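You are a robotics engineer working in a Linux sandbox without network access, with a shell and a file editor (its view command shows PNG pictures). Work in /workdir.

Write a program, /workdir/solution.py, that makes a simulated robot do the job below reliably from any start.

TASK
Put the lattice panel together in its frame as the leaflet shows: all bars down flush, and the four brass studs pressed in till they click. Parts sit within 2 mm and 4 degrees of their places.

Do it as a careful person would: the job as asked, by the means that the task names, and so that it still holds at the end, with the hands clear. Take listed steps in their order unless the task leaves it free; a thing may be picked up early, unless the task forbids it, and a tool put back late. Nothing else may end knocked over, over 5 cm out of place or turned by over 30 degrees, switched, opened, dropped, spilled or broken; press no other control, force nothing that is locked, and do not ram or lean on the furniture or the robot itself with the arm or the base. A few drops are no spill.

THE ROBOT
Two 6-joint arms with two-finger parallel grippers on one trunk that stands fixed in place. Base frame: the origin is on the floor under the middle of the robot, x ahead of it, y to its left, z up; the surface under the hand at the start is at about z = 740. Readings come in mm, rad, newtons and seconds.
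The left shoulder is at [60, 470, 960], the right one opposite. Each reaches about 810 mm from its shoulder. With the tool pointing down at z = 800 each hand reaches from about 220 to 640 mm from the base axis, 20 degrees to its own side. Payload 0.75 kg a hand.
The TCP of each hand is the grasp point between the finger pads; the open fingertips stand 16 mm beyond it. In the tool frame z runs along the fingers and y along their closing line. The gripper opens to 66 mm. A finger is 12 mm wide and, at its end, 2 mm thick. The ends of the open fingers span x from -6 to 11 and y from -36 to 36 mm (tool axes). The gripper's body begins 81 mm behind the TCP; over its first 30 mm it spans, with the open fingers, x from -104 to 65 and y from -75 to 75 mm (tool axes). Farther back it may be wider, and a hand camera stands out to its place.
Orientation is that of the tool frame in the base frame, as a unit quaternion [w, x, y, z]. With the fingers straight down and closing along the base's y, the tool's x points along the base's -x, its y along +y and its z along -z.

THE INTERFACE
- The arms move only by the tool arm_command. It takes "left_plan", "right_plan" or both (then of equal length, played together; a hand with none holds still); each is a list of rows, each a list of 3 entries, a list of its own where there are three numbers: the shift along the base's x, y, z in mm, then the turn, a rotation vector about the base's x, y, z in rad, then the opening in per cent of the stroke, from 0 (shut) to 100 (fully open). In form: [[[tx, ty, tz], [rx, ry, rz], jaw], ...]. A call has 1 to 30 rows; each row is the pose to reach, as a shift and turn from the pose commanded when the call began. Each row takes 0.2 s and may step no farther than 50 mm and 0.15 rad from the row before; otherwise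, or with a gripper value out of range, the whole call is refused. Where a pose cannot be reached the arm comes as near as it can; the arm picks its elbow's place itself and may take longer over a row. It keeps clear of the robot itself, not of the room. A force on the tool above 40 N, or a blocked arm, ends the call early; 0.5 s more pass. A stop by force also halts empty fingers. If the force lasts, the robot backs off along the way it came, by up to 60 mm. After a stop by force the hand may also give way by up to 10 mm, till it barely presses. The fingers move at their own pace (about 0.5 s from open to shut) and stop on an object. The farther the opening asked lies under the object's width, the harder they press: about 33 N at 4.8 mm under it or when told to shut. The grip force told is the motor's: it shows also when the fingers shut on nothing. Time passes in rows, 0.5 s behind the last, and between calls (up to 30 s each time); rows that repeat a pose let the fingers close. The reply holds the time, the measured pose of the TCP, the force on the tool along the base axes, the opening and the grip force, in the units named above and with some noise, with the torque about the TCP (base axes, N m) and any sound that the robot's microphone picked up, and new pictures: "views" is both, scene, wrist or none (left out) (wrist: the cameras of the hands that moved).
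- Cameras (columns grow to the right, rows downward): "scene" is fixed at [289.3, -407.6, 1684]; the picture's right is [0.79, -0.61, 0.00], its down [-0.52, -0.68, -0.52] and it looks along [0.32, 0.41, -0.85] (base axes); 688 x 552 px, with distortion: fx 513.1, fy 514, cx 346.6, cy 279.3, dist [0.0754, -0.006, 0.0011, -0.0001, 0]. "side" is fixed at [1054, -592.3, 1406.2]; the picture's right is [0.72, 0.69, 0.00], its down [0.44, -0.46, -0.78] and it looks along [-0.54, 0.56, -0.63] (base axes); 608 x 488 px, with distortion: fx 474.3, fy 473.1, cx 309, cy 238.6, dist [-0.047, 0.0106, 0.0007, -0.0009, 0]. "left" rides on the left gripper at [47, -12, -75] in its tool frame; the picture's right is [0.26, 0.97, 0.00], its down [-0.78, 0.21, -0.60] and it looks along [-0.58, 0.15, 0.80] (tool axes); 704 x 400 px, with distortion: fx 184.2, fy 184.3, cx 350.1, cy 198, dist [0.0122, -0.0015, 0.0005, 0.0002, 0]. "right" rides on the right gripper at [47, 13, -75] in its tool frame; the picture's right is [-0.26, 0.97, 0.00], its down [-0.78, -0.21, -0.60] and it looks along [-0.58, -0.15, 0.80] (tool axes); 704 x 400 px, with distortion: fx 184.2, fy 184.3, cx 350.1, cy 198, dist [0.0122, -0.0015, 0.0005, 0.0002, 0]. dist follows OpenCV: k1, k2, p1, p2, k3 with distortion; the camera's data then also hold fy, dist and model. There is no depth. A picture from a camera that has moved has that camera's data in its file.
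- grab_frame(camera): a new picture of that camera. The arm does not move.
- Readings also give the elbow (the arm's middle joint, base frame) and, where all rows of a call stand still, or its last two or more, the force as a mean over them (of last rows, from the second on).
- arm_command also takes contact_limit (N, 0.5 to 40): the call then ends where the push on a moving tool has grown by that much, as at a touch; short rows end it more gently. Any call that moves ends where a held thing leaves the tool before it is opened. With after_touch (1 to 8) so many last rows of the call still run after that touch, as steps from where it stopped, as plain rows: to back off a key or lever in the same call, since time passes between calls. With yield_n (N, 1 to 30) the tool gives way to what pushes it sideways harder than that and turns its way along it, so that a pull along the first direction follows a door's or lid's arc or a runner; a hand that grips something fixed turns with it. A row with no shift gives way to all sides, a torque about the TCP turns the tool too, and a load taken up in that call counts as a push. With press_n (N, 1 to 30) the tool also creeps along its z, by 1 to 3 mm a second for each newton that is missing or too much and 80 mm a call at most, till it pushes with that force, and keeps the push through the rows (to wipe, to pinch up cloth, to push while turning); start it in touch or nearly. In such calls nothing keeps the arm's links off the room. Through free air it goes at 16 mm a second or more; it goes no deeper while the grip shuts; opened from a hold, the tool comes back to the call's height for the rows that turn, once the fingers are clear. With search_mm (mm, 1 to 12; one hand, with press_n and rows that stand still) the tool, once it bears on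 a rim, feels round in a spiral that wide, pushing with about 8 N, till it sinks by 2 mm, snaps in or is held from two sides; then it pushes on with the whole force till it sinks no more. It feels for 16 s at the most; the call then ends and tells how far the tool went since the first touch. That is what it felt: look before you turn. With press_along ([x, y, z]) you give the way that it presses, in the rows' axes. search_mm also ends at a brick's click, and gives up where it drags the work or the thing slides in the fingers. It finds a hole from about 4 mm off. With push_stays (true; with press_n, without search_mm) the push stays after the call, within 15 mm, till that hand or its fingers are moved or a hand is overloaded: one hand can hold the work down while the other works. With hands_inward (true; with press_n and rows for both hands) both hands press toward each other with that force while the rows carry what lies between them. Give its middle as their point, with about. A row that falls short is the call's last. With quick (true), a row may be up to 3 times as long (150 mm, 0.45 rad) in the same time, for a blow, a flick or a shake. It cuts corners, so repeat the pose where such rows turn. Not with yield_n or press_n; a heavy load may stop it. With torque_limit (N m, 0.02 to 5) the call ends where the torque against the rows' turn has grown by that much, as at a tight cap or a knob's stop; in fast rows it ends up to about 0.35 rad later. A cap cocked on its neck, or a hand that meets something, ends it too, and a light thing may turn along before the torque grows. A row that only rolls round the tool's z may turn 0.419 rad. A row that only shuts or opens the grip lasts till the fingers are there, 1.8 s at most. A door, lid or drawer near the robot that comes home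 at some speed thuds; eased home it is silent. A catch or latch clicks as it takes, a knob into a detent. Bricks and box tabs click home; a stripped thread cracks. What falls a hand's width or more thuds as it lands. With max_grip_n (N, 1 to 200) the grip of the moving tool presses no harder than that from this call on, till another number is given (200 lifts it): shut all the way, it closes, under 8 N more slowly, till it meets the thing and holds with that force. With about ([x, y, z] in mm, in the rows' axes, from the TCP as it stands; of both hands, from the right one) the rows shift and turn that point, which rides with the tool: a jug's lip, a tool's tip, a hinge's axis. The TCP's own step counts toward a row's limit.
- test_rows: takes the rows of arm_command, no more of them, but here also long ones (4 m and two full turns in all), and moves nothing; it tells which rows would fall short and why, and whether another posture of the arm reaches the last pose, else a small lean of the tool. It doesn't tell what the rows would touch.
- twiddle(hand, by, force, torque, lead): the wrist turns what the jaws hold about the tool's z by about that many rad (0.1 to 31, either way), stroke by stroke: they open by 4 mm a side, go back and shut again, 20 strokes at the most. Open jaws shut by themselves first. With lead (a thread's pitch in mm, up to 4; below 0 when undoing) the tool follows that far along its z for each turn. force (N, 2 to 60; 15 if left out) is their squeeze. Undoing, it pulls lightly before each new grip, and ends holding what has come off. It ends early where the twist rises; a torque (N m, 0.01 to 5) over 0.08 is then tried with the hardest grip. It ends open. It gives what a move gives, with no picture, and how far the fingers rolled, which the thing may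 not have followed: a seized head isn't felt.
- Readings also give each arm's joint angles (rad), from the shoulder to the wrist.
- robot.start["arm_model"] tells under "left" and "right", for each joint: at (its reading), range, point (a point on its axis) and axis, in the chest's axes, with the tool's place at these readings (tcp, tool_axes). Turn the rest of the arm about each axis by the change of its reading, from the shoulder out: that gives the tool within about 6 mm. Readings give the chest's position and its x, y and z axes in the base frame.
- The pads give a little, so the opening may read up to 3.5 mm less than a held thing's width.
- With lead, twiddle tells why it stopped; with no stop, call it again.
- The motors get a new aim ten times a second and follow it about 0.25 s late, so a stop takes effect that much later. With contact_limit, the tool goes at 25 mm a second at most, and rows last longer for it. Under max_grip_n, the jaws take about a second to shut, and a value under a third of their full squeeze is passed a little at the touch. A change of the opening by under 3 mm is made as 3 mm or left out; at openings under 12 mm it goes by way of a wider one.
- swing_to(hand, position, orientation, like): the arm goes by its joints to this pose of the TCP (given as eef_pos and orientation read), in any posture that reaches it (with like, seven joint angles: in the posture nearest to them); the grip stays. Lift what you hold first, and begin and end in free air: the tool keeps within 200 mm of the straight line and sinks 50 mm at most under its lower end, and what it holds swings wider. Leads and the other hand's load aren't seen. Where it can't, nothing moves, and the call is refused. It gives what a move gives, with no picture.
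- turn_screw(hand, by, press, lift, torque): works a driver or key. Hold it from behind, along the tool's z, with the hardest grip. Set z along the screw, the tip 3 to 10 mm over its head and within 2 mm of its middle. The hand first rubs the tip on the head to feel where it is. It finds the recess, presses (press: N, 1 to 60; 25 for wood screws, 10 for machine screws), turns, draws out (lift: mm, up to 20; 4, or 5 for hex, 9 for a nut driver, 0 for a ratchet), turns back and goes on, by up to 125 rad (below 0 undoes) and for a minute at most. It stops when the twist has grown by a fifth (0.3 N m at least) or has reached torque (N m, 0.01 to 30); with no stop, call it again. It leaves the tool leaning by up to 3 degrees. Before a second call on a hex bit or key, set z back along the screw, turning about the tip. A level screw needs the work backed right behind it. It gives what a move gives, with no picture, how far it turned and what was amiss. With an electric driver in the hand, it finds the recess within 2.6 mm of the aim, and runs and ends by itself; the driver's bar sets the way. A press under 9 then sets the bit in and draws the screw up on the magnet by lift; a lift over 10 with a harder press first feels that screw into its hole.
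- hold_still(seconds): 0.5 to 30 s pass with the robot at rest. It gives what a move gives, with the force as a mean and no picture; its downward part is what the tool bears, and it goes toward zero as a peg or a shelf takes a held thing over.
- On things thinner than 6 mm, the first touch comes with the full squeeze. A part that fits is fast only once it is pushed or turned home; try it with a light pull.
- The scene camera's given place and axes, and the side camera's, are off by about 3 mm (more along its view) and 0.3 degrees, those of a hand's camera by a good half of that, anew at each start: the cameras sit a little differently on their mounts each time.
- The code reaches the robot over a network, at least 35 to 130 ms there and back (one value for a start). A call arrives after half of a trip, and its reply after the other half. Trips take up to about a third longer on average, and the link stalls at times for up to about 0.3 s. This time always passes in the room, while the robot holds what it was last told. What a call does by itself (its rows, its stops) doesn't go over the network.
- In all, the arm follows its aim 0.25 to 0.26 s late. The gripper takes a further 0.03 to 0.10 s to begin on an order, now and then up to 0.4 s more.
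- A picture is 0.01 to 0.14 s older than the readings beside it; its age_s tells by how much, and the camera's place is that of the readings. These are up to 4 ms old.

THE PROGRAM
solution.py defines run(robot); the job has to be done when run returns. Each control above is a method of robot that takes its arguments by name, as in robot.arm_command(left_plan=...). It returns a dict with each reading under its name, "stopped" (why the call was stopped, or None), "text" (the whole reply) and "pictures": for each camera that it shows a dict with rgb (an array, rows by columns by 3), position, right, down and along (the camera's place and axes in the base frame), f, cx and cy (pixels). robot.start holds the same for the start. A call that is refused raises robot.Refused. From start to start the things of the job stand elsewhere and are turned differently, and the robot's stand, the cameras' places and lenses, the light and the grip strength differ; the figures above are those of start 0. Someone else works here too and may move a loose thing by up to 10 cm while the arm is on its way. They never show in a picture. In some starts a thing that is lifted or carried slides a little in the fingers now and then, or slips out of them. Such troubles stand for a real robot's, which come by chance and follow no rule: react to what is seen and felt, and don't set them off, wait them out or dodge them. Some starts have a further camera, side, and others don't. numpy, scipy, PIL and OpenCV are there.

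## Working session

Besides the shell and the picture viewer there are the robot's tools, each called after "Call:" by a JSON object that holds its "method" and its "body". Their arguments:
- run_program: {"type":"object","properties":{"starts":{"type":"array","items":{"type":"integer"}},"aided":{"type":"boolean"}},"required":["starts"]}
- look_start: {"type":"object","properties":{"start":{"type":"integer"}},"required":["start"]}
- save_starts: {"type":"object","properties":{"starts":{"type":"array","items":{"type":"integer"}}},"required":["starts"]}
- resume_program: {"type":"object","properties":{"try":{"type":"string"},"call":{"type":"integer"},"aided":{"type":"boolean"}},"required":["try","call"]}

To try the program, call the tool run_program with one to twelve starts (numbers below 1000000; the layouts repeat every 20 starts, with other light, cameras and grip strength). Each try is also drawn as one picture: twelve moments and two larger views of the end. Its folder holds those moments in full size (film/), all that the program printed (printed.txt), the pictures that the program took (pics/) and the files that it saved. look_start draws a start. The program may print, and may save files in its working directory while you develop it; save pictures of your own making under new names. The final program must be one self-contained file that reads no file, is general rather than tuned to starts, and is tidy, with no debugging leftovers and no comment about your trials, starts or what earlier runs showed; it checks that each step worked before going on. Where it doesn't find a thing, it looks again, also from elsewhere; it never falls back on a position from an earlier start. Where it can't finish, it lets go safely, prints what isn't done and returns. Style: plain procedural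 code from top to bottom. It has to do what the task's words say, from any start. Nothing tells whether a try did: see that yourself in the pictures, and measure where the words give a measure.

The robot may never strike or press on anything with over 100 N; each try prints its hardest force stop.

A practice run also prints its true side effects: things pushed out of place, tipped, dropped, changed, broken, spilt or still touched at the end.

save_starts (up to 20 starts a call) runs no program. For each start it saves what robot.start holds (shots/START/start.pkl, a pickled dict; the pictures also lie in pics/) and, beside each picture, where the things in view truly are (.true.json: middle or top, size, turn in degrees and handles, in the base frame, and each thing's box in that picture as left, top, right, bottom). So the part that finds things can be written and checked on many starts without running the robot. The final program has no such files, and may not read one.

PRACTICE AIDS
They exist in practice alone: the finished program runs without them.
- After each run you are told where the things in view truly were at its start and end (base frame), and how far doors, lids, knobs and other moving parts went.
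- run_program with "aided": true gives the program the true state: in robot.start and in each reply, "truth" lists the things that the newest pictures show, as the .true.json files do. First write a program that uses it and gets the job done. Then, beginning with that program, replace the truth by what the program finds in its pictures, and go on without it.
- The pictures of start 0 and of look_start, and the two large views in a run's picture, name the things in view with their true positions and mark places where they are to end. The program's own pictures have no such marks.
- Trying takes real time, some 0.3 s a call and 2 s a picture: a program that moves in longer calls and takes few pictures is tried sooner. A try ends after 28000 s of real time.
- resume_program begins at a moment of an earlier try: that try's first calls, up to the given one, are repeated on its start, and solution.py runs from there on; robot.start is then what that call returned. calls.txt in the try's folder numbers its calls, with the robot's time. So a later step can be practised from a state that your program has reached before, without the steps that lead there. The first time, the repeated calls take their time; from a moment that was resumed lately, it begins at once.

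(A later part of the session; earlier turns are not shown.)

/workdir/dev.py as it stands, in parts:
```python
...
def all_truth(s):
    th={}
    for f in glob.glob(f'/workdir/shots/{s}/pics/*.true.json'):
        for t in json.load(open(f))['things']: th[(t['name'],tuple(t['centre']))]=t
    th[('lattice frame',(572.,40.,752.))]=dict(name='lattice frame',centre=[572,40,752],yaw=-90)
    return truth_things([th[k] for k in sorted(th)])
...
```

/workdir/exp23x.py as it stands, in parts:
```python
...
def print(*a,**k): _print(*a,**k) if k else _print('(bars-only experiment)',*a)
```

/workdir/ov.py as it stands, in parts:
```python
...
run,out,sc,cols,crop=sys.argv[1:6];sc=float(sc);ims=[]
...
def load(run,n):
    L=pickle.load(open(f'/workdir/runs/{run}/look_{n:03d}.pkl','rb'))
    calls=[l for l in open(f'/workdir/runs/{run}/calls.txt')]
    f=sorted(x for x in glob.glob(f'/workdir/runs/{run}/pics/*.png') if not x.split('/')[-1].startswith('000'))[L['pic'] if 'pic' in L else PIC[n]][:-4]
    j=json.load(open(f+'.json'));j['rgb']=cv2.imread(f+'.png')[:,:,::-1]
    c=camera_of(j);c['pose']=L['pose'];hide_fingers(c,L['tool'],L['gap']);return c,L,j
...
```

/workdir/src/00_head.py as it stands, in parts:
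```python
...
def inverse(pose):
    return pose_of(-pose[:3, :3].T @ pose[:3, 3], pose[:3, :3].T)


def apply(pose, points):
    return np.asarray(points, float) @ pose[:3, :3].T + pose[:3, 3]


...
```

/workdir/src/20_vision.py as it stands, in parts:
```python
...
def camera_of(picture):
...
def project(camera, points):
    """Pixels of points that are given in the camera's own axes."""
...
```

```bash
cd /workdir; cat exp22.py; cat mk.sh; cat dev.py; cat devtail.py; cat tv.sh; cat an26.py; cat ov.py; ls runs; cat t2.py t2b.sh
```

```text
RESUME=None
def wrap(name,pre=None,post=None):
    f=globals()[name]
    def g(*a,**k):
        if pre: pre(*a,**k)
        r=f(*a,**k)
        if post: post(r,*a,**k)
        return r
    globals()[name]=g
G={}
def save_state(arms,things,*a):
    n=arms[0]['robot'].n
    A=[{k:v for k,v in a.items() if k not in('robot','reply')} for a in arms]
    _pickle.dump((A,plain(things),n),open('state_%03d.pkl'%n,'wb'))
def pre_take(arm,things,part,hold):
    tr('TAKE call',arm['robot'].n,'t %.0f'%arm['robot'].t,part['kind'],part['pose'][:3,3],arm['hand'],desc(hold),'strain %.1f'%strain(arm,part['pose']@hold['take'],[t for t in things if t is not part],hold['opening']));FOCUS.update(part=part,place=part['pose'])
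wrap('take',pre_take,lambda r,arm,things,part,hold:tr('  took',r,arm['gap'],'DOUBTED' if part.get('doubted') else ''))
def pre_lower(arm,things,part,place,last):
    tr('  TO',place[:2,3],last,'strain %.1f'%strain(arm,raised(place,RELEASE)@inverse(part['grip']),[t for t in things if t is not part],part['hold']['width']+7));FOCUS.update(part=part,place=place)
wrap('lower_into',pre_lower,lambda r,arm,*a:tr('  lowered',r,'call',arm['robot'].n) if r else tr('  LOWER FAILED call',arm['robot'].n,arm['gap']))
def names(things): return ' '.join('%s(%.0f,%.0f,%.0f%s)'%(t['kind'][:2],*t['pose'][:2,3],np.degrees(yaw_of(t['pose'])),'' if t['pose'][2,2]>.99 else ' ROLLED %.1f'%t['pose'][2,2]) for t in things)
def pre_survey(arms,things): G['arms']=arms;FOCUS.clear();save_state(arms,things);G['before']=list(things);G['n']=arms[0]['robot'].n
def post_survey(r,arms,things):
    new=[t for t in things if not any(t is u for u in G['before'])];old=[t for t in G['before'] if not any(t is u for u in things)];miss=[missing(things,k) for k in COUNTS]
    tr('SURVEY call' if new or old or any(miss) else '  survey',G['n'],'-',arms[0]['robot'].n,'missing',miss,'gone',names(old),'new',names(new))
wrap('survey',pre_survey,post_survey)
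wrap('set_aside',lambda *a:tr('SET ASIDE'))
def pre_finish(arms,things,part,slot): save_state(arms,things);FOCUS.update(part=part,place=slot);tr('  finish call',arms[0]['robot'].n,slot[:2,3])
for f in ('finish_bar','finish_stud'): wrap(f,pre_finish,lambda r,*a:tr('  home' if r else '  NOT HOME'))
wrap('inspect',None,lambda r,*a:tr('  heights',r))
wrap('press',lambda arm,goal,f:tr('  PRESS',arm['hand'],apply(goal,UP*TIP)))
wrap('forget',lambda things,part:tr('  FORGET',names([part])))
wrap('travel',None,lambda r,*a,**k:None if r else tr('  TRAVEL FAILED'))
wrap('dip',lambda arm,bar,slot,sway:tr('  DIP AGAIN',sway) if abs(sway)>.02 else None)
GAPS=[]
wrap('take_reading',None,lambda r,arm,reply:GAPS.append((getattr(arm['robot'],'n',0),arm['hand'],arm['gap'],reply.get('t'))))
_run=run
def run(robot):
    robot=Rec(robot)
    try:
        if not RESUME: return _run(robot)
        arms,things,robot.n=_pickle.load(open('/workdir/runs/%s/state_%03d.pkl'%RESUME,'rb'));G['arms']=arms
        for a in arms: a['robot']=robot;a.setdefault('clicks',0)
        for kind,slot in slots_of(things):
            if not any(t['state']=='home' and length(t['pose'][:3,3]-slot[:3,3])<5 for t in things) and not fill(arms,things,kind,slot): tr('GAVE UP');break
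        make_way(arms,things)
    finally: save_all();_pickle.dump(GAPS,open('gaps.pkl','wb'));tr('END call',robot.n,'t %.0f'%robot.t,'cpu %.0f'%_time.process_time())
#!/bin/sh
cat /workdir/src/[0-8]*.py /workdir/devtail.py /workdir/$1 > /workdir/solution.py && python3 -m pyflakes /workdir/solution.py 2>/dev/null | head; python3 -c "import ast;ast.parse(open('/workdir/solution.py').read())"
import glob,pickle,json,sys,time
for _f in sorted(glob.glob('/workdir/src/[0-8]*.py')): exec(compile(open(_f).read(),_f,'exec'))
np.set_printoptions(linewidth=200,suppress=True,precision=2)
def truth_things(L):
    out=[]
    for t in L:
        k={'long teak bar':'long','short ash bar':'short','brass stud':'stud','lattice frame':'frame'}.get(t['name'])
        if k:
            c=list(t['centre']); 
            if k=='stud': pass
            out.append(dict(kind=k,pose=flat_pose(*c,np.radians(t['yaw']))))
    return out
def overlay(camera,things,sc=2,gap=3.0):
    im=np.clip(camera['image']*140,0,255)[:,:,::-1].astype(np.uint8).copy()
    im[camera['hidden']]//=2; im[camera['hidden'],0]+=40
    im=cv2.resize(im,None,fx=sc,fy=sc,interpolation=cv2.INTER_CUBIC)
    e=edge_points(camera,things,gap)
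    if len(e['owner']):
        px=edge_pixels(camera,things,e)[0]; s,x=edge_profiles(camera,e,px,2)
        ok=((s>.3)&(np.abs(x)<1)).any(1)
        for p,o in zip(px,ok):
            cv2.circle(im,tuple((((p+.5)*sc-.5)*8).round().astype(int).tolist()),6,(0,255,0) if o else (255,0,255),-1,cv2.LINE_AA,3)
    return im
def all_truth(s):
    th={}
    for f in glob.glob(f'/workdir/shots/{s}/pics/*.true.json'):
        for t in json.load(open(f))['things']: th[(t['name'],tuple(t['centre']))]=t
    th[('lattice frame',(572.,40.,752.))]=dict(name='lattice frame',centre=[572,40,752],yaw=-90)
    return truth_things([th[k] for k in sorted(th)])
def plots(panels,path,cols=2,W=800,H=300):
    C=[(200,0,0),(0,0,220),(0,150,0),(0,0,0),(200,0,200),(0,160,200)];ims=[]
    for title,series in panels:
        im=np.full((H,W,3),255,np.uint8)
        series=[(np.arange(len(s)),np.asarray(s)) if not isinstance(s,tuple) else (np.asarray(s[0]),np.asarray(s[1])) for s in series]
        X=np.concatenate([s[0] for s in series]);Y=np.concatenate([s[1] for s in series])
        fx=lambda x:50+(x-X.min())/(np.ptp(X)+1e-9)*(W-60); fy=lambda y:H-20-(y-Y.min())/(np.ptp(Y)+1e-9)*(H-40)
        for y in np.linspace(Y.min(),Y.max(),5): cv2.line(im,(50,int(fy(y))),(W,int(fy(y))),(220,)*3);cv2.putText(im,'%.1f'%y,(0,int(fy(y))),0,.4,(0,0,0))
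        for x in np.linspace(X.min(),X.max(),5): cv2.putText(im,'%.1f'%x,(int(fx(x))-25,H-4),0,.4,(0,0,0))
        for (x,y),c in zip(series,C*5):
            P=np.c_[fx(x),fy(y)].round().astype(np.int32);cv2.polylines(im,[P],False,c,1,cv2.LINE_AA)
            for p in P:cv2.circle(im,tuple(p.tolist()),2,c,-1)
        cv2.putText(im,title,(60,14),0,.5,(0,0,0));ims.append(im)
    while len(ims)%cols:ims.append(ims[0]*0)
    cv2.imwrite(path,np.vstack([np.hstack(ims[i:i+cols]) for i in range(0,len(ims),cols)]))
import pickle as _pickle, time as _time
np.set_printoptions(linewidth=220,suppress=True,precision=1)
def tr(*a):
    with open('trace.txt','a') as f: print(*a,file=f)
class Rec:
    def __init__(s,robot): s.r=robot;s.start=robot.start;s.Refused=robot.Refused;s.n=0;s.t=0;s.pics=0
    def __getattr__(s,n):
        def f(**k):
            r=getattr(s.r,n)(**k);s.n+=1;s.pics+=len(r.get('pictures') or {});s.t=r.get('t',s.t)
            if r.get('stopped'): tr('   STOPPED call',s.n,r['stopped'])
            new={k for k in set(r)-set(s.start)-{'text','stopped','taken','pictures','truth','left_mean force','right_mean force'} if 'allow a turn' not in k and not k.startswith('stop')}
            if new: tr('   KEYS call',s.n,{k:r[k] for k in new})
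            import re
            m=re.search(r'[^\n]*(sound|click|thud)[^\n]*',r.get('text',''))
            if m: tr('   SOUND call',s.n,m.group(0)[:200])
            return r
        return f
def truth_things(L):
    out=[]
    for t in L:
        k={'long teak bar':'long','short ash bar':'short','brass stud':'stud','lattice frame':'frame'}.get(t['name'])
        if k:
            c=list(t['centre']); 
            if k=='stud': c[2]+=0
            out.append(dict(kind=k,pose=flat_pose(*c,np.radians(t['yaw'])),tilt=t.get('tilt')))
    return out
def overlay(camera,things,sc=1,gap=3.0):
    im=np.clip(camera['image']*140,0,255)[:,:,::-1].astype(np.uint8).copy()
    im[camera['hidden'],0]=np.minimum(im[camera['hidden'],0],215)+40
    im=cv2.resize(im,None,fx=sc,fy=sc,interpolation=cv2.INTER_CUBIC)
    e=edge_points(camera,things,gap)
    if len(e['owner']):
        px=edge_pixels(camera,things,e)[0]; s,x=edge_profiles(camera,e,px,2)
        ok=((s>.3)&(np.abs(x)<1)).any(1)
        for p,o in zip(px,ok):
            cv2.circle(im,tuple((((p+.5)*sc-.5)*8).round().astype(int).tolist()),6,(0,255,0) if o else (255,0,255),-1,cv2.LINE_AA,3)
    return im
def rel(A,B):
    d=inverse(B)@A;return 'p %s r %s'%(d[:3,3].round(1),(turn_vector(d[:3,:3])*1000).round(0))
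def plain(things): return [{k:v for k,v in t.items() if k!='arm'} for t in things]
FOCUS={}
_look=look
def look(arm,things,*a,**k):
    b=tool_pose(arm);before=_pickle.dumps(dict(arm={k:v for k,v in arm.items() if k not in('robot','reply')},things=plain(things)))
    c=_look(arm,things,*a,**k);d=difference(tool_pose(arm),b);n=arm['robot'].n
    s='  look %d %s m%.2f/%d shift %.1f %.0f'%(n,arm['hand'][0],c['match'],c['seen'],length(d[:3]),length(d[3:])*1000)
    for t in things:
        if t['state']=='held': s+=' held m%.2f/%d grip %s'%(t['match'],t['seen'],rel(inverse(t['grip']),t['hold']['pose']))
    if FOCUS:
        t=FOCUS['part'];P=FOCUS['place'];h=HALF_LENGTH[t['kind']];e=apply(inverse(P)@t['pose'],[[-h,0,0],[h,0,0]])
        s+=' | m%.2f/%d x %.1f y %s z %s'%(t['match'],t['seen'],e[:,0].mean(),e[:,1],e[:,2])
    tr(s,'F',arm['force'])
    _pickle.dump(dict(pic=arm['robot'].pics-1,before=before,pose=c['pose'],things=plain(things),gap=arm['gap'],tool=tool_pose(arm),hand=arm['hand']),open('look_%03d.pkl'%n,'wb'))
    return c
_settle=settle
def settle(arm,goal,place,limits,reach=0.0,**k):
    n=arm['robot'].n;r=_settle(arm,goal,place,limits,reach,**k);ends=apply(place,[[reach,0,0],[-reach,0,0]])
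    miss=(apply(tool_pose(arm)@inverse(goal),ends)-ends)@place[:3,:3]
    tr('  settle',arm['robot'].n-n,r,miss.ravel());return r
def start_things(robot):
    th=truth_things(robot.start['truth'])
    th=[dict(kind='frame',pose=flat_pose(572,40,752,-np.pi/2))]+[t for t in th if t['kind']!='frame']
    for t in th: t['state']='fixed' if t['kind']=='frame' else 'loose'
    return th
def truth_now(robot):
    return truth_things(robot.grab_frame(camera='scene').get('truth',[])+robot.grab_frame(camera='side').get('truth',[]))
def truth_of(robot,part,cam='scene'):
    L=[t for t in truth_things(robot.grab_frame(camera=cam).get('truth',[])) if t['kind']==part['kind']]
    if not L: return None
    t=min(L,key=lambda t:length(t['pose'][:3,3]-part['pose'][:3,3]));tr('  TRUTH',t['pose'][:3,3],'yaw %.0f'%np.degrees(yaw_of(t['pose'])),'tilt',t['tilt']);return t
def desc(h):
    T=h['take'];z=T[:3,2]
    return '%s k=%d lean=%.0f head=%.0f'%('tooth' if h['across'][0] else 'side',round(h['pads'][0]/42),np.degrees(np.arccos(-h['pose'][2,2])),np.degrees(np.arctan2(-h['pose'][1,0],-h['pose'][0,0])))+(' roll=%.0f'%np.degrees(np.arcsin(T[2,1])) if abs(T[2,1])>.01 else '')
DRV=[]
_drive=drive
def drive(arm,path,*a,**k):
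    before=arm['joints'].copy();r=_drive(arm,path,*a,**k)
    DRV.append(dict(h=arm['hand'],before=before,path=np.array(path),after=arm['joints'].copy(),lag=arm['lag'].copy(),ok=r,aim=arm['aim'].copy(),n=arm['robot'].n));return r
def save_all(): _pickle.dump(DRV,open('drv.pkl','wb'))
def tool(p,yaw,lean,roll=0):
    d=np.radians
    return pose_of(p,turn([0,0,d(yaw)])@turn([d(roll),0,0])@turn([0,-d(lean),0])@np.diag([-1.,1,-1]))

_refit=refit
def refit(camera,things,thing,guesses,spread,*a,**k):
    r=_refit(camera,things,thing,guesses,spread,*a,**k)
    s='  refit m%.2f/%d'%(r['match'],r['seen'])
    if FOCUS:
        P=FOCUS['place'];h=HALF_LENGTH[r['kind']];e=apply(inverse(P)@r['pose'],[[-h,0,0],[h,0,0]]);s+=' x %.1f y %s z %s'%(e[:,0].mean(),e[:,1],e[:,2])
    tr(s);return r
_move=move
def move(arm,*g,**k):
    r=_move(arm,*g,**k)
    if FOCUS and FOCUS['part']['state']=='held' and 'force' in k:
        t=FOCUS['part'];P=FOCUS['place'];h=HALF_LENGTH[t['kind']];e=apply(inverse(P)@tool_pose(arm)@t['grip'],[[-h,0,0],[h,0,0]]);tr('  moved',r,'x %.1f y %s z %s'%(e[:,0].mean(),e[:,1],e[:,2]))
    elif not r: tr('  MOVE FAILED')
    return r
_send=send
def send(arm,aims,*a,**k):
    r=_send(arm,aims,*a,**k)
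    if PRESS:
        d=difference(tool_pose(arm)@pose_of(UP*TIP),PRESS[0]@pose_of(UP*TIP));tr('    tip',d[:3],'rot',(d[3:]*1e3).round(0),'F',arm['force'])
    return r
PRESS=[]
_press=press
def press(arm,goal,forces):
    PRESS.append(goal);r=_press(arm,goal,forces);PRESS.clear();return r
#!/bin/sh
grep -E "^[A-Z]|took|TO |lowered|LOWER|home|HOME|FAILED|AGAIN|STOPPED|KEYS|heights|PRESS|FORGET|SOUND" /workdir/runs/$1/trace.txt | cut -c1-${2:-200}
import sys
sys.argv=['x','r','o','1','1','-'];__name__='x'
exec(open('ov.py').read())
ims=[]
for n in (773,775,777,781,784,786,788,792):
    c,K,j=load('022_start3',n)
    p=project(c,apply(inverse(c['pose']),[392,-89.5,750]));d=length(c['pose'][:3,3]-[392,-89.5,750])
    im=cv2.getRectSubPix(j['rgb'][:,:,::-1].copy(),(60,60),tuple(map(float,p)));im=cv2.resize(im,None,fx=5,fy=5,interpolation=cv2.INTER_CUBIC)
    cv2.putText(im,'%d d%.0f'%(n,d),(4,16),0,.55,(0,255,255),1);ims.append(im)
fs=sorted(glob.glob('runs/022_start3/pics/*scene.png'));j=json.load(open(fs[-1][:-4]+'.json'));j['rgb']=cv2.imread(fs[-1])[:,:,::-1];c=camera_of(j)
for P in ([392,-89.5,750],[459,198,772]):
    p=project(c,apply(inverse(c['pose']),P));im=cv2.getRectSubPix(j['rgb'][:,:,::-1].copy(),(30,30),tuple(map(float,p)));ims.append(cv2.resize(im,None,fx=10,fy=10,interpolation=cv2.INTER_CUBIC))
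cv2.imwrite('pics/a.png',np.vstack([np.hstack(ims[:5]),np.hstack(ims[5:])]))
# ov.py run out scale cols crop(x,y,w,h or -) n1 n2 ...   (n with suffix r: raw)
exec(open('/workdir/dev.py').read())
run,out,sc,cols,crop=sys.argv[1:6];sc=float(sc);ims=[]
PIC={9:3,26:5,40:10,33:6}
def load(run,n):
    L=pickle.load(open(f'/workdir/runs/{run}/look_{n:03d}.pkl','rb'))
    calls=[l for l in open(f'/workdir/runs/{run}/calls.txt')]
    f=sorted(x for x in glob.glob(f'/workdir/runs/{run}/pics/*.png') if not x.split('/')[-1].startswith('000'))[L['pic'] if 'pic' in L else PIC[n]][:-4]
    j=json.load(open(f+'.json'));j['rgb']=cv2.imread(f+'.png')[:,:,::-1]
    c=camera_of(j);c['pose']=L['pose'];hide_fingers(c,L['tool'],L['gap']);return c,L,j
if __name__=='__main__':
  for a in sys.argv[6:]:
    n=int(a.rstrip('r'));c,L,j=load(run,n)
    im=cv2.resize(j['rgb'][:,:,::-1],None,fx=sc,fy=sc,interpolation=cv2.INTER_CUBIC) if a[-1]=='r' else overlay(c,L['things'],sc,2.5)
    if crop!='-':
        x,y,w,h=[int(int(v)*sc) for v in crop.split(',')];im=np.ascontiguousarray(im[y:y+h,x:x+w])
    cv2.putText(im,a,(4,16),0,.55,(0,255,255),1);ims.append(im)
  cols=int(cols)
  while len(ims)%cols:ims.append(ims[0]*0)
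  cv2.imwrite(out,np.vstack([np.hstack(ims[i:i+cols]) for i in range(0,len(ims),cols)]))
002_start1
003_start0
004_start0
005_start1
006_start2
007_start15
007_start3
008_start3
009_start3
010_start3
011_start3
012_start0
012_start1
012_start3
013_start1
014_start1
015_start1
016_start1
017_start1
018_start1
019_start1
020_start1
021_start0
021_start3
022_start0
022_start3
023_start0
024_start0
exec(open('dev.py').read())
def desc(h):
    T=h['take'];z=T[:3,2]
    return '%s k=%d lean=%.0f head=%.0f'%('tooth' if h['across'][0] else 'side',round(h['pads'][0]/42),np.degrees(np.arccos(-h['pose'][2,2])),np.degrees(np.arctan2(-h['pose'][1,0],-h['pose'][0,0])))+(' roll=%.0f'%np.degrees(np.arcsin(T[2,1])) if abs(T[2,1])>.01 else '')
for st in map(int,sys.argv[2:]):
    s=pickle.load(open(f'shots/{st}/start.pkl','rb'))
    class R: start=s
    arms=[arm_of(R,h) for h in HANDS]
    th=all_truth(st);th=[t for t in th if t['kind']=='frame']+[t for t in th if t['kind']!='frame']+[dict(kind='holder',pose=flat_pose(587,-380,758,0))]
    for t in th:t['state']='loose'
    out='start %d %s'%(st,[missing(th,k) for k in COUNTS])
    for kind,slot in slots_of(th)[:10]+slots_of(th)[16:]:
        for _ in range(4):
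            t0=time.time()
            plans=[plan_carry(arms,th,p,slot)+(p,) for p in th if p['kind']==kind and p['state']=='loose']
            if not plans: break
            cost,arm,hold,place,last,bar=min(plans,key=lambda p:p[0])
            if arm is None: print('  NO PLAN',kind,[(p[-1]['pose'][:2,3],np.degrees(yaw_of(p[-1]['pose']))) for p in plans]);break
            if sys.argv[1]=='v':print('  %s %s %4.0f -> %s %s %s cost %.1f  %.1fs'%(kind,bar['pose'][:2,3],np.degrees(yaw_of(bar['pose'])),place[:2,3],arm['hand'],desc(hold),cost,time.time()-t0))
            out+=' %s%s%.0f'%(arm['hand'][0] if last else arm['hand'][0].upper(),'r' if 'roll' in desc(hold) else '',cost)
            bar['pose']=place
            if last:bar['state']='home';break
    print(out)
python3 t2.py q 0 1 2 3 4 5 6 7 8 9 > /tmp/q1.txt 2>&1 &
python3 t2.py q 10 11 12 13 14 15 16 17 18 19 > /tmp/q2.txt 2>&1; wait; cat /tmp/q1.txt /tmp/q2.txt
```

```bash
cd /workdir; ./tv.sh 022_start3 | tail -80; ls runs/022_start3 | head -100; cat shots/3/*scene*.true.json | head -100; ls shots/3 shots/3/*
```

```text
  lowered True call 668
  heights [ 0.6 -0.9]
  home
TAKE call 672 t 1001 short [701.2 382.7 752. ] left side k=0 lean=15 head=180 roll=25 strain 0.3
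  took True 13.2 
  TO [391.6  45.2] False strain 0.1
  lowered True call 688
TAKE call 690 t 1031 short [391.6  45.2 752. ] right side k=-2 lean=10 head=-0 strain 0.1
  took True 13.0 
  TO [570.9 -59.4] True strain 0.5
  lowered True call 719
  heights [ 0.6 -1.1]
  home
  heights [ 0.7 -1.1]
  home
  heights [-0.1 -0.5]
  home
  heights [ 0.4 -0.8]
  home
  heights [-0.2 -0.6]
  home
  heights [-0.3 -0.5]
  home
  heights [-0.2 -0.2]
  home
TAKE call 735 t 1096 stud [ 666.1 -376.9  758. ] right side k=0 lean=15 head=-0 strain 3.0
  took True 19.5 
  TO [ 460.  -107.7] False strain 0.0
  lowered True call 756
TAKE call 758 t 1133 stud [ 460.  -107.7  766. ] left tooth k=0 lean=40 head=-100 strain 2.0
   STOPPED call 765 stopped in row 4 (left hand): the held thing left the tool; the commanded pose is now the measured one
  MOVE FAILED
  took False 0.0 
SET ASIDE
  FORGET st(459,-105,45)
SURVEY call 769 - 792 missing [0, 0, 1] gone  new 
TAKE call 792 t 1197 stud [ 614.2 -374.5  758. ] right side k=0 lean=15 head=-0 strain 3.0
  took True 19.5 
  TO [ 460.  -107.7] False strain 0.0
  lowered True call 812
SURVEY call 812 - 835 missing [0, 0, 1] gone  new 
TAKE call 836 t 1277 stud [ 459.9 -108.6  766. ] left tooth k=0 lean=40 head=-80 strain 2.2
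  took True 19.1 
  TO [681.3 198.8] True strain 0.6
  lowered True call 864
  PRESS left [686.6 196.5 783.9]
   KEYS call 878 {'heard': 'snap'}
  home
SURVEY call 881 - 904 missing [0, 0, 1] gone  new 
TAKE call 904 t 1383 stud [ 562.3 -374.7  758. ] right side k=0 lean=15 head=-0 strain 3.0
  took True 19.5 
  TO [ 460.  -107.7] False strain 0.1
  lowered True call 923
SURVEY call 923 - 946 missing [0, 0, 1] gone  new 
TAKE call 947 t 1460 stud [ 459.9 -107.8  766. ] left tooth k=0 lean=45 head=-120 strain 1.5
  took True 19.5 
  TO [459.3 198.3] True strain 0.7
  lowered True call 979
  PRESS left [465.  194.5 781.2]
   KEYS call 989 {'heard': 'snap'}
  home
SURVEY call 992 - 1015 missing [0, 0, 1] gone  new 
TAKE call 1015 t 1565 stud [ 510.2 -374.6  758. ] right tooth k=0 lean=45 head=-40 strain 3.5
  took True 19.1 
  TO [ 682.  -107.2] True strain 1.5
  lowered True call 1053
  PRESS right [ 686.4 -104.6  784.7]
   KEYS call 1058 {'heard': 'snap'}
  home
SURVEY call 1061 - 1084 missing [0, 0, 1] gone  new 
SURVEY call 1084 - 1107 missing [0, 0, 1] gone  new 
SURVEY call 1107 - 1130 missing [0, 0, 1] gone  new 
SURVEY call 1130 - 1153 missing [0, 0, 1] gone  new 
SURVEY call 1153 - 1176 missing [0, 0, 1] gone  new 
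SURVEY call 1176 - 1199 missing [0, 0, 1] gone  new 
SURVEY call 1199 - 1222 missing [0, 0, 1] gone  new 
SURVEY call 1222 - 1245 missing [0, 0, 1] gone  new 
SURVEY call 1245 - 1268 missing [0, 0, 1] gone  new 
SURVEY call 1268 - 1291 missing [0, 0, 1] gone  new 
END call 1292 t 2065 cpu 171
calls.txt
drv.pkl
film
film.png
gaps.pkl
look_007.pkl
look_009.pkl
look_011.pkl
look_014.pkl
look_016.pkl
look_018.pkl
look_022.pkl
look_031.pkl
look_044.pkl
look_049.pkl
look_053.pkl
look_064.pkl
look_076.pkl
look_087.pkl
look_092.pkl
look_096.pkl
look_1000.pkl
look_1002.pkl
look_1004.pkl
look_1007.pkl
look_1009.pkl
look_1011.pkl
look_1013.pkl
look_1015.pkl
look_1017.pkl
look_1026.pkl
look_1035.pkl
look_1041.pkl
look_1046.pkl
look_1055.pkl
look_1065.pkl
look_1067.pkl
look_1069.pkl
look_107.pkl
look_1071.pkl
look_1073.pkl
look_1076.pkl
look_1078.pkl
look_1080.pkl
look_1082.pkl
look_1084.pkl
look_1088.pkl
look_1090.pkl
look_1092.pkl
look_1094.pkl
look_1096.pkl
look_1099.pkl
look_1101.pkl
look_1103.pkl
look_1105.pkl
look_1107.pkl
look_1111.pkl
look_1113.pkl
look_1115.pkl
look_1117.pkl
look_1119.pkl
look_1122.pkl
look_1124.pkl
look_1126.pkl
look_1128.pkl
look_1130.pkl
look_1134.pkl
look_1136.pkl
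look_1138.pkl
look_114.pkl
look_1140.pkl
look_1142.pkl
look_1145.pkl
look_1147.pkl
look_1149.pkl
look_1151.pkl
look_1153.pkl
look_1157.pkl
look_1159.pkl
look_1161.pkl
look_1163.pkl
look_1165.pkl
look_1168.pkl
look_1170.pkl
look_1172.pkl
look_1174.pkl
look_1176.pkl
look_1180.pkl
look_1182.pkl
look_1184.pkl
look_1186.pkl
look_1188.pkl
look_1191.pkl
look_1193.pkl
look_1195.pkl
look_1197.pkl
look_1199.pkl
look_120.pkl
look_1203.pkl
look_1205.pkl
shots/3/start.pkl

shots/3:
pics
start.pkl

shots/3/pics:
000_left.json
000_left.png
000_left.true.json
000_right.json
000_right.png
000_right.true.json
000_scene.json
000_scene.png
000_scene.true.json
000_side.json
000_side.png
000_side.true.jsoncat: 'shots/3/*scene*.true.json': No such file or directory
```

```bash
cd /workdir; for r in 021_start0 021_start3 022_start0 022_start3 023_start0 024_start0; do echo $r; ls -l --time-style=full-iso runs/$r/look_007.pkl runs/$r/gaps.pkl runs/$r/calls.txt 2>/dev/null | awk '{print $6,$7,$9}'; tail -1 runs/$r/trace.txt; done; ls runs/022_start3 | grep -v -E "look_|state_"; cat runs/022_start3/printed.txt; sed -n 755,770p runs/022_start3/calls.txt | cut -c1-200; cat shots/3/pics/000_scene.true.json | head -60
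```

```text
021_start0
1970-01-01 00:00:00.000000000 runs/021_start0/calls.txt
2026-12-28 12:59:51.083257544 runs/021_start0/gaps.pkl
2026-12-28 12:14:19.681769209 runs/021_start0/look_007.pkl
  lowered True call 878
021_start3
1970-01-01 00:00:00.000000000 runs/021_start3/calls.txt
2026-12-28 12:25:21.073055407 runs/021_start3/gaps.pkl
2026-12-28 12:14:19.269106363 runs/021_start3/look_007.pkl
  lowered True call 375
022_start0
1970-01-01 00:00:00.000000000 runs/022_start0/calls.txt
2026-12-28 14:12:39.622725059 runs/022_start0/gaps.pkl
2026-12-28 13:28:42.309564255 runs/022_start0/look_007.pkl
END call 947 t 1462 cpu 88
022_start3
1970-01-01 00:00:00.000000000 runs/022_start3/calls.txt
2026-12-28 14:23:11.846654906 runs/022_start3/gaps.pkl
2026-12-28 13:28:42.705564269 runs/022_start3/look_007.pkl
END call 1292 t 2065 cpu 171
023_start0
1970-01-01 00:00:00.000000000 runs/023_start0/calls.txt
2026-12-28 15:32:17.014881834 runs/023_start0/gaps.pkl
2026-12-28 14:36:27.922370796 runs/023_start0/look_007.pkl
END call 1256 t 1887 cpu 93
024_start0
1970-01-01 00:00:00.000000000 runs/024_start0/calls.txt
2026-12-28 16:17:41.280657956 runs/024_start0/gaps.pkl
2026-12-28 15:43:59.435064457 runs/024_start0/look_007.pkl
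END call 620 t 1170 cpu 69
calls.txt
drv.pkl
film
film.png
gaps.pkl
pics
printed.txt
solution.py
trace.txt
Not done: 0 long bars, 0 short bars and 1 studs are not home.
755 1127.1 s arm_command
756 1128.7 s arm_command
757 1132.7 s arm_command
758 1132.7 s grab_frame
759 1140.2 s arm_command
760 1140.2 s grab_frame
761 1142.1 s arm_command
762 1143.5 s arm_command
763 1144.7 s arm_command
764 1146.0 s arm_command
765 1147.5 s arm_command
766 1148.2 s swing_to
767 1149.4 s arm_command
768 1150.8 s arm_command
769 1152.1 s arm_command
770 1157.5 s arm_command
{"time_s": 0.0, "things": [{"name": "long teak bar", "centre": [604.0, -181.0, 752.0], "size": [304.0, 14.0, 24.0], "yaw": -3.0, "tilt": 0, "foot_top_z": [740.0, 764.0], "box": [349, 320, 479, 419]}, {"name": "long teak bar", "centre": [585.0, -221.0, 752.0], "size": [304.0, 14.0, 24.0], "yaw": 1.0, "tilt": 0, "foot_top_z": [740.0, 764.0], "box": [359, 335, 484, 446]}, {"name": "long teak bar", "centre": [586.0, -265.0, 752.0], "size": [304.0, 14.0, 24.0], "yaw": 0.0, "tilt": 0, "foot_top_z": [740.0, 764.0], "box": [376, 351, 503, 463]}, {"name": "long teak bar", "centre": [620.0, -320.0, 752.0], "size": [304.0, 14.0, 24.0], "yaw": 3.0, "tilt": 0, "foot_top_z": [740.0, 764.0], "box": [415, 358, 535, 478]}, {"name": "short ash bar", "centre": [448.0, 380.0, 752.0], "size": [220.0, 14.0, 24.0], "yaw": -77.0, "tilt": 0, "foot_top_z": [740.0, 764.0], "box": [204, 244, 217, 259]}, {"name": "short ash bar", "centre": [533.0, 420.0, 752.0], "size": [220.0, 14.0, 24.0], "yaw": -89.0, "tilt": 0, "foot_top_z": [740.0, 764.0], "box": [164, 167, 208, 214]}, {"name": "short ash bar", "centre": [576.0, 347.0, 752.0], "size": [220.0, 14.0, 24.0], "yaw": -91.0, "tilt": 0, "foot_top_z": [740.0, 764.0], "box": [201, 175, 268, 243]}, {"name":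 "short ash bar", "centre": [612.0, 369.0, 752.0], "size": [220.0, 14.0, 24.0], "yaw": -90.0, "tilt": 0, "foot_top_z": [740.0, 764.0], "box": [208, 162, 276, 227]}, {"name": "short ash bar", "centre": [649.0, 353.0, 752.0], "size": [220.0, 14.0, 24.0], "yaw": -93.0, "tilt": 0, "foot_top_z": [740.0, 764.0], "box": [229, 156, 291, 224]}, {"name": "short ash bar", "centre": [702.0, 376.0, 752.0], "size": [220.0, 14.0, 24.0], "yaw": -89.0, "tilt": 0, "foot_top_z": [740.0, 764.0], "box": [238, 141, 306, 203]}, {"name": "brass stud", "centre": [509.0, -380.0, 758.0], "size": [21.0, 21.0, 28.0], "yaw": -90.0, "tilt": 0, "foot_top_z": [744.0, 772.0], "box": [452, 473, 465, 488]}, {"name": "brass stud", "centre": [561.0, -380.0, 758.0], "size": [21.0, 21.0, 28.0], "yaw": -90.0, "tilt": 0, "foot_top_z": [744.0, 772.0], "box": [473, 453, 486, 467]}, {"name": "brass stud", "centre": [613.0, -380.0, 758.0], "size": [21.0, 21.0, 28.0], "yaw": -90.0, "tilt": 0, "foot_top_z": [744.0, 772.0], "box": [493, 435, 507, 448]}, {"name": "brass stud", "centre": [665.0, -380.0, 758.0], "size": [21.0, 21.0, 28.0], "yaw": -90.0, "tilt": 0, "foot_top_z": [744.0, 772.0], "box": [514, 416, 527, 429]}, {"name": "lattice frame", "centre": [572.0, 40.0, 752.0], "size": [332.0, 248.0, 24.0], "yaw": -90.0, "tilt": 0, "foot_top_z": [740.0, 764.0], "box": [237, 216, 430, 400]}]}
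```

```bash
cd /workdir; grep -n -B12 -A14 "STOPPED" runs/022_start3/trace.txt | cut -c1-220 | head -120
```

```text
113-  LOWER FAILED call 124 26.2
114-SET ASIDE
115-  TO [391.5  95.2] False strain 0.2
116-  look 128 r m0.84/1125 shift 1.1 2 held m0.91/386 grip p [-0.  -0.2 -3. ] r [-1.  7.  2.] | m0.91/386 x 0.1 y [-0.2 -1.8] z [37.5 33. ] F [-2.9 -6.5  0.6]
117-  settle 0 True [ 1.7  0.6 -2.2  1.7 -0.9 -2.1]
118-  moved True x 1.3 y [-1.2  1. ] z [0.4 1.2]
119-  lowered True call 133
120-  survey 133 - 135 missing [0, 0, 0] gone  new 
121-TAKE call 135 t 218 long [391.5  95.2 752. ] left tooth k=1 lean=35 head=-90 strain 0.5
122-  look 137 l m0.89/1736 shift 1.7 1 | m0.96/563 x 0.9 y [-0.1  1.2] z [0. 0.] F [ 0.1 -2.3 -2.7]
123-  settle 1 True [0.6 0.1 0.3 0.6 0.1 0.3]
124-  settle 2 True [-0.2 -0.2  0.6 -0.2 -0.2  0.6]
125:   STOPPED call 145 stopped in row 4 (left hand): the held thing left the tool; the commanded pose is now the measured one
126-  MOVE FAILED
127-  took False 0.0 
128-SET ASIDE
129-  FORGET lo(390,95,90)
130-  refit m0.97/144
131-SURVEY call 149 - 151 missing [0, 0, 0] gone  new lo(389,105,85)
132-TAKE call 151 t 243 long [389.  105.2 752. ] left side k=2 lean=40 head=180 strain 0.5
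133-  look 153 l m0.78/1088 shift 1.3 3 | m0.77/268 x -0.9 y [-0.5 -0.6] z [0. 0.] F [ 0.2  0.8 -2.8]
134-  settle 1 True [0.2 0.2 1.8 0.2 0.2 1.8]
135-  settle 2 True [ 0.6 -0.2 -0.1  0.6 -0.2 -0.1]
136-  took True 13.0 
137-  TO [591.6  45.6] True strain 2.0
138-  look 164 l m0.88/1164 shift 0.9 2 held m0.71/143 grip p [ 0.5 -0.1 -0.5] r [ 1. -1. -0.] | m0.71/143 x -1.5 y [1.6 2.9] z [35.9 37.8] F [ 2.5 -2.1 -0.9]
139-  settle 5 True [-0.3 -0.8 -0.  -0.3 -1.  -0.4]
--
392-  refit m0.84/37 x 0.0 y [-0.6  0.2] z [-0.4  7.2]
393-  lowered True call 488
394-  finish call 488 [570.7  24.6]
395-  look 490 l m0.82/1785 shift 0.5 2 | m0.91/135 x -0.1 y [-0.4 -0.2] z [0. 0.] F [ 1.3 -0.1 -0.8]
396-  refit m0.95/137 x -0.1 y [-0.1 -0.1] z [0.2 0.2]
397-  heights [0.2 0.2]
398-  home
399-  survey 490 - 492 missing [0, 0, 0] gone  new 
400-TAKE call 492 t 729 short [574.4 350.8 752. ] left side k=2 lean=15 head=180 strain 0.3
401-  look 494 l m0.79/1222 shift 0.4 3 | m0.87/223 x 2.1 y [-0.4 -0.3] z [0. 0.] F [-7.3 -1.3  0.3]
402-  settle 0 True [ 0.8  0.3 -2.   0.8  0.3 -2. ]
403-  settle 2 True [ 0.9 -0.4  0.1  0.9 -0.4  0.1]
404:   STOPPED call 501 stopped in row 4 (left hand): the held thing left the tool; the commanded pose is now the measured one
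405-  MOVE FAILED
406-  took False 0.0 
407-SET ASIDE
408-  FORGET sh(577,354,89)
409-  refit m0.81/79
410-SURVEY call 505 - 507 missing [0, 0, 0] gone  new sh(575,363,89)
411-TAKE call 507 t 752 short [446.3 386.1 752. ] left side k=2 lean=10 head=180 strain 0.3
412-  look 509 l m0.77/924 shift 0.3 1 | m0.88/219 x -0.8 y [-0.5 -0.2] z [0. 0.] F [ 2.1 -1.7 -1.8]
413-  took False 25.0 DOUBTED
414-  survey 509 - 511 missing [0, 0, 0] gone  new 
415-TAKE call 511 t 761 short [530.9 426.7 752. ] left side k=-2 lean=15 head=-0 strain 0.4
416-  look 513 l m0.86/762 shift 0.4 2 | m0.94/208 x 0.2 y [ 0.1 -0.5] z [0. 0.] F [-2.4  1.1 -1.7]
417-  settle 2 True [-0.6 -0.5 -0.7 -0.6 -0.5 -0.7]
418-  settle 1 True [-0.4 -0.3 -0.3 -0.4 -0.3 -0.3]
--
587-  took True 19.5 
588-  TO [ 460.  -107.7] False strain 0.0
589-  look 750 r m0.75/466 shift 0.7 1 held m0.70/20 grip p [ 0.7 -0.1 -1.1] r [ 0. -3.  0.] | m0.70/20 x 3.1 y [-2.8 -2.8] z [36.8 36.8] F [ 3.8  2.8 -1. ]
590-  settle 0 True [ 0.6  0.5 -0.6  0.6  0.5 -0.6]
591-  moved True x 0.6 y [-0.8 -0.8] z [6.5 6.5]
592-  moved True x 0.2 y [-0.5 -0.5] z [3.8 3.8]
593-  lowered True call 756
594-  survey 756 - 758 missing [0, 0, 0] gone  new 
595-TAKE call 758 t 1133 stud [ 460.  -107.7  766. ] left tooth k=0 lean=40 head=-100 strain 2.0
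596-  look 760 l m0.86/1284 shift 0.5 1 | m0.97/34 x -0.1 y [1.2 1.2] z [0. 0.] F [ 0.   0.1 -1. ]
597-  settle 0 True [ 2.8  0.2 -1.4  2.8  0.2 -1.4]
598-  settle 0 True [ 1.  -0.7 -0.3  1.  -0.7 -0.3]
599:   STOPPED call 765 stopped in row 4 (left hand): the held thing left the tool; the commanded pose is now the measured one
600-  MOVE FAILED
601-  took False 0.0 
602-SET ASIDE
603-  FORGET st(459,-105,45)
604-  look 773 l m0.73/881 shift 0.4 1 F [ 1.1 -1.8 -0.8]
605-  look 775 l m0.72/1854 shift 0.5 2 F [-0.8  0.9 -1.1]
606-  look 777 l m0.78/1381 shift 0.1 2 F [-0.9  1.   0.4]
607-  look 779 l m0.76/1249 shift 0.4 2 F [-1.7  0.7  0.7]
608-  look 781 l m0.80/563 shift 0.3 1 F [ 2.7 -4.2 -0.6]
609-  look 784 r m0.75/1019 shift 0.7 2 F [-6.2 -6.3 -2.4]
610-  look 786 r m0.72/1691 shift 0.7 1 F [ 3.6  2.4 -0.4]
611-  look 788 r m0.83/1668 shift 0.5 2 F [ 3.6  1.8 -1. ]
612-  look 790 r m0.78/1400 shift 0.3 2 F [-1.9 -0.9 -0.7]
613-  look 792 r m0.82/566 shift 0.4 2 F [0.8 1.4 0.3]
```

```bash
cd /workdir; cat ed.py; cat > an27.py <<'EOF'
import sys
sys.argv=['x','r','o','1','1','-'];__name__='x'
exec(open('ov.py').read())
def yel(c):
    g,b=c['image'][...,1],c['image'][...,2];return (g-b)/(g+b+.2)
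ims=[]
def show(c,j):
    y=yel(c);im=j['rgb'][:,:,::-1].copy()//2
    im[y>.18]=(255,0,0);im[y>.24]=(0,255,0);im[y>.30]=(0,255,255);im[y>.38]=(0,0,255);return cv2.copyMakeBorder(im,0,552-im.shape[0],0,704-im.shape[1],0)
for n in (773,792):
    c,K,j=load('022_start3',n);ims.append(show(c,j))
for run in ('022_start3','022_start0'):
    fs=sorted(glob.glob(f'runs/{run}/pics/*scene.png'));j=json.load(open(fs[-1][:-4]+'.json'));j['rgb']=cv2.imread(fs[-1])[:,:,::-1];c=camera_of(j);ims.append(show(c,j))
cv2.imwrite('pics/a.png',np.vstack([np.hstack(ims[:2])[:400],np.hstack(ims[2:])]))
for s in range(20):
    j=pickle.load(open(f'shots/{s}/start.pkl','rb'))['pictures']['scene'];c=camera_of(j);y=yel(c);out=[]
    for t in all_truth(s):
        if t['kind']=='stud':
            p=project(c,apply(inverse(c['pose']),t['pose'][:3,3]+[0,0,7])).round().astype(int);w=y[p[1]-10:p[1]+11,p[0]-10:p[0]+11];out.append([(w>th).sum() for th in (.18,.24,.3)]);y[p[1]-12:p[1]+13,p[0]-12:p[0]+13]=0
    print(s,np.min(out,0),'elsewhere',[(y>th).sum() for th in (.18,.24,.3)])
EOF
python3 an27.py
```

```text
def sub(f,a,b):
    f='/workdir/'+f;s=open(f).read();assert s.count(a)==1,(f,a,s.count(a));open(f,'w').write(s.replace(a,b))
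def cut(f,a,b,new):
    f='/workdir/'+f;s=open(f).read();i=s.index(a);j=s.index(b,i) if b else len(s);open(f,'w').write(s[:i]+new+s[j:])
0 [138  88  50] elsewhere [np.int64(4842), np.int64(2650), np.int64(2287)]
1 [46 31 19] elsewhere [np.int64(14923), np.int64(8135), np.int64(4715)]
2 [143  99  76] elsewhere [np.int64(4471), np.int64(2790), np.int64(2106)]
3 [139 122  82] elsewhere [np.int64(5334), np.int64(2688), np.int64(2245)]
4 [122  74  46] elsewhere [np.int64(4583), np.int64(2521), np.int64(2204)]
5 [160 140  87] elsewhere [np.int64(5438), np.int64(2945), np.int64(2520)]
6 [144 105  81] elsewhere [np.int64(5304), np.int64(3550), np.int64(3089)]
7 [143 127  95] elsewhere [np.int64(5915), np.int64(3005), np.int64(2455)]
8 [176 164 111] elsewhere [np.int64(8049), np.int64(4245), np.int64(3382)]
9 [115  93  77] elsewhere [np.int64(5903), np.int64(3528), np.int64(2685)]
10 [158 137  85] elsewhere [np.int64(5797), np.int64(3453), np.int64(3063)]
11 [113  83  56] elsewhere [np.int64(4248), np.int64(2943), np.int64(2311)]
12 [132  85  50] elsewhere [np.int64(4665), np.int64(2428), np.int64(2117)]
13 [227 213 149] elsewhere [np.int64(8122), np.int64(3933), np.int64(2967)]
14 [161 153 105] elsewhere [np.int64(6786), np.int64(3940), np.int64(3239)]
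15 [146 122  83] elsewhere [np.int64(6679), np.int64(3440), np.int64(2587)]
16 [137  96  67] elsewhere [np.int64(5568), np.int64(3102), np.int64(2596)]
17 [200 183 124] elsewhere [np.int64(7596), np.int64(4098), np.int64(3163)]
18 [148 105  68] elsewhere [np.int64(5380), np.int64(3146), np.int64(2716)]
19 [164 115  80] elsewhere [np.int64(5260), np.int64(3327), np.int64(2848)]
```

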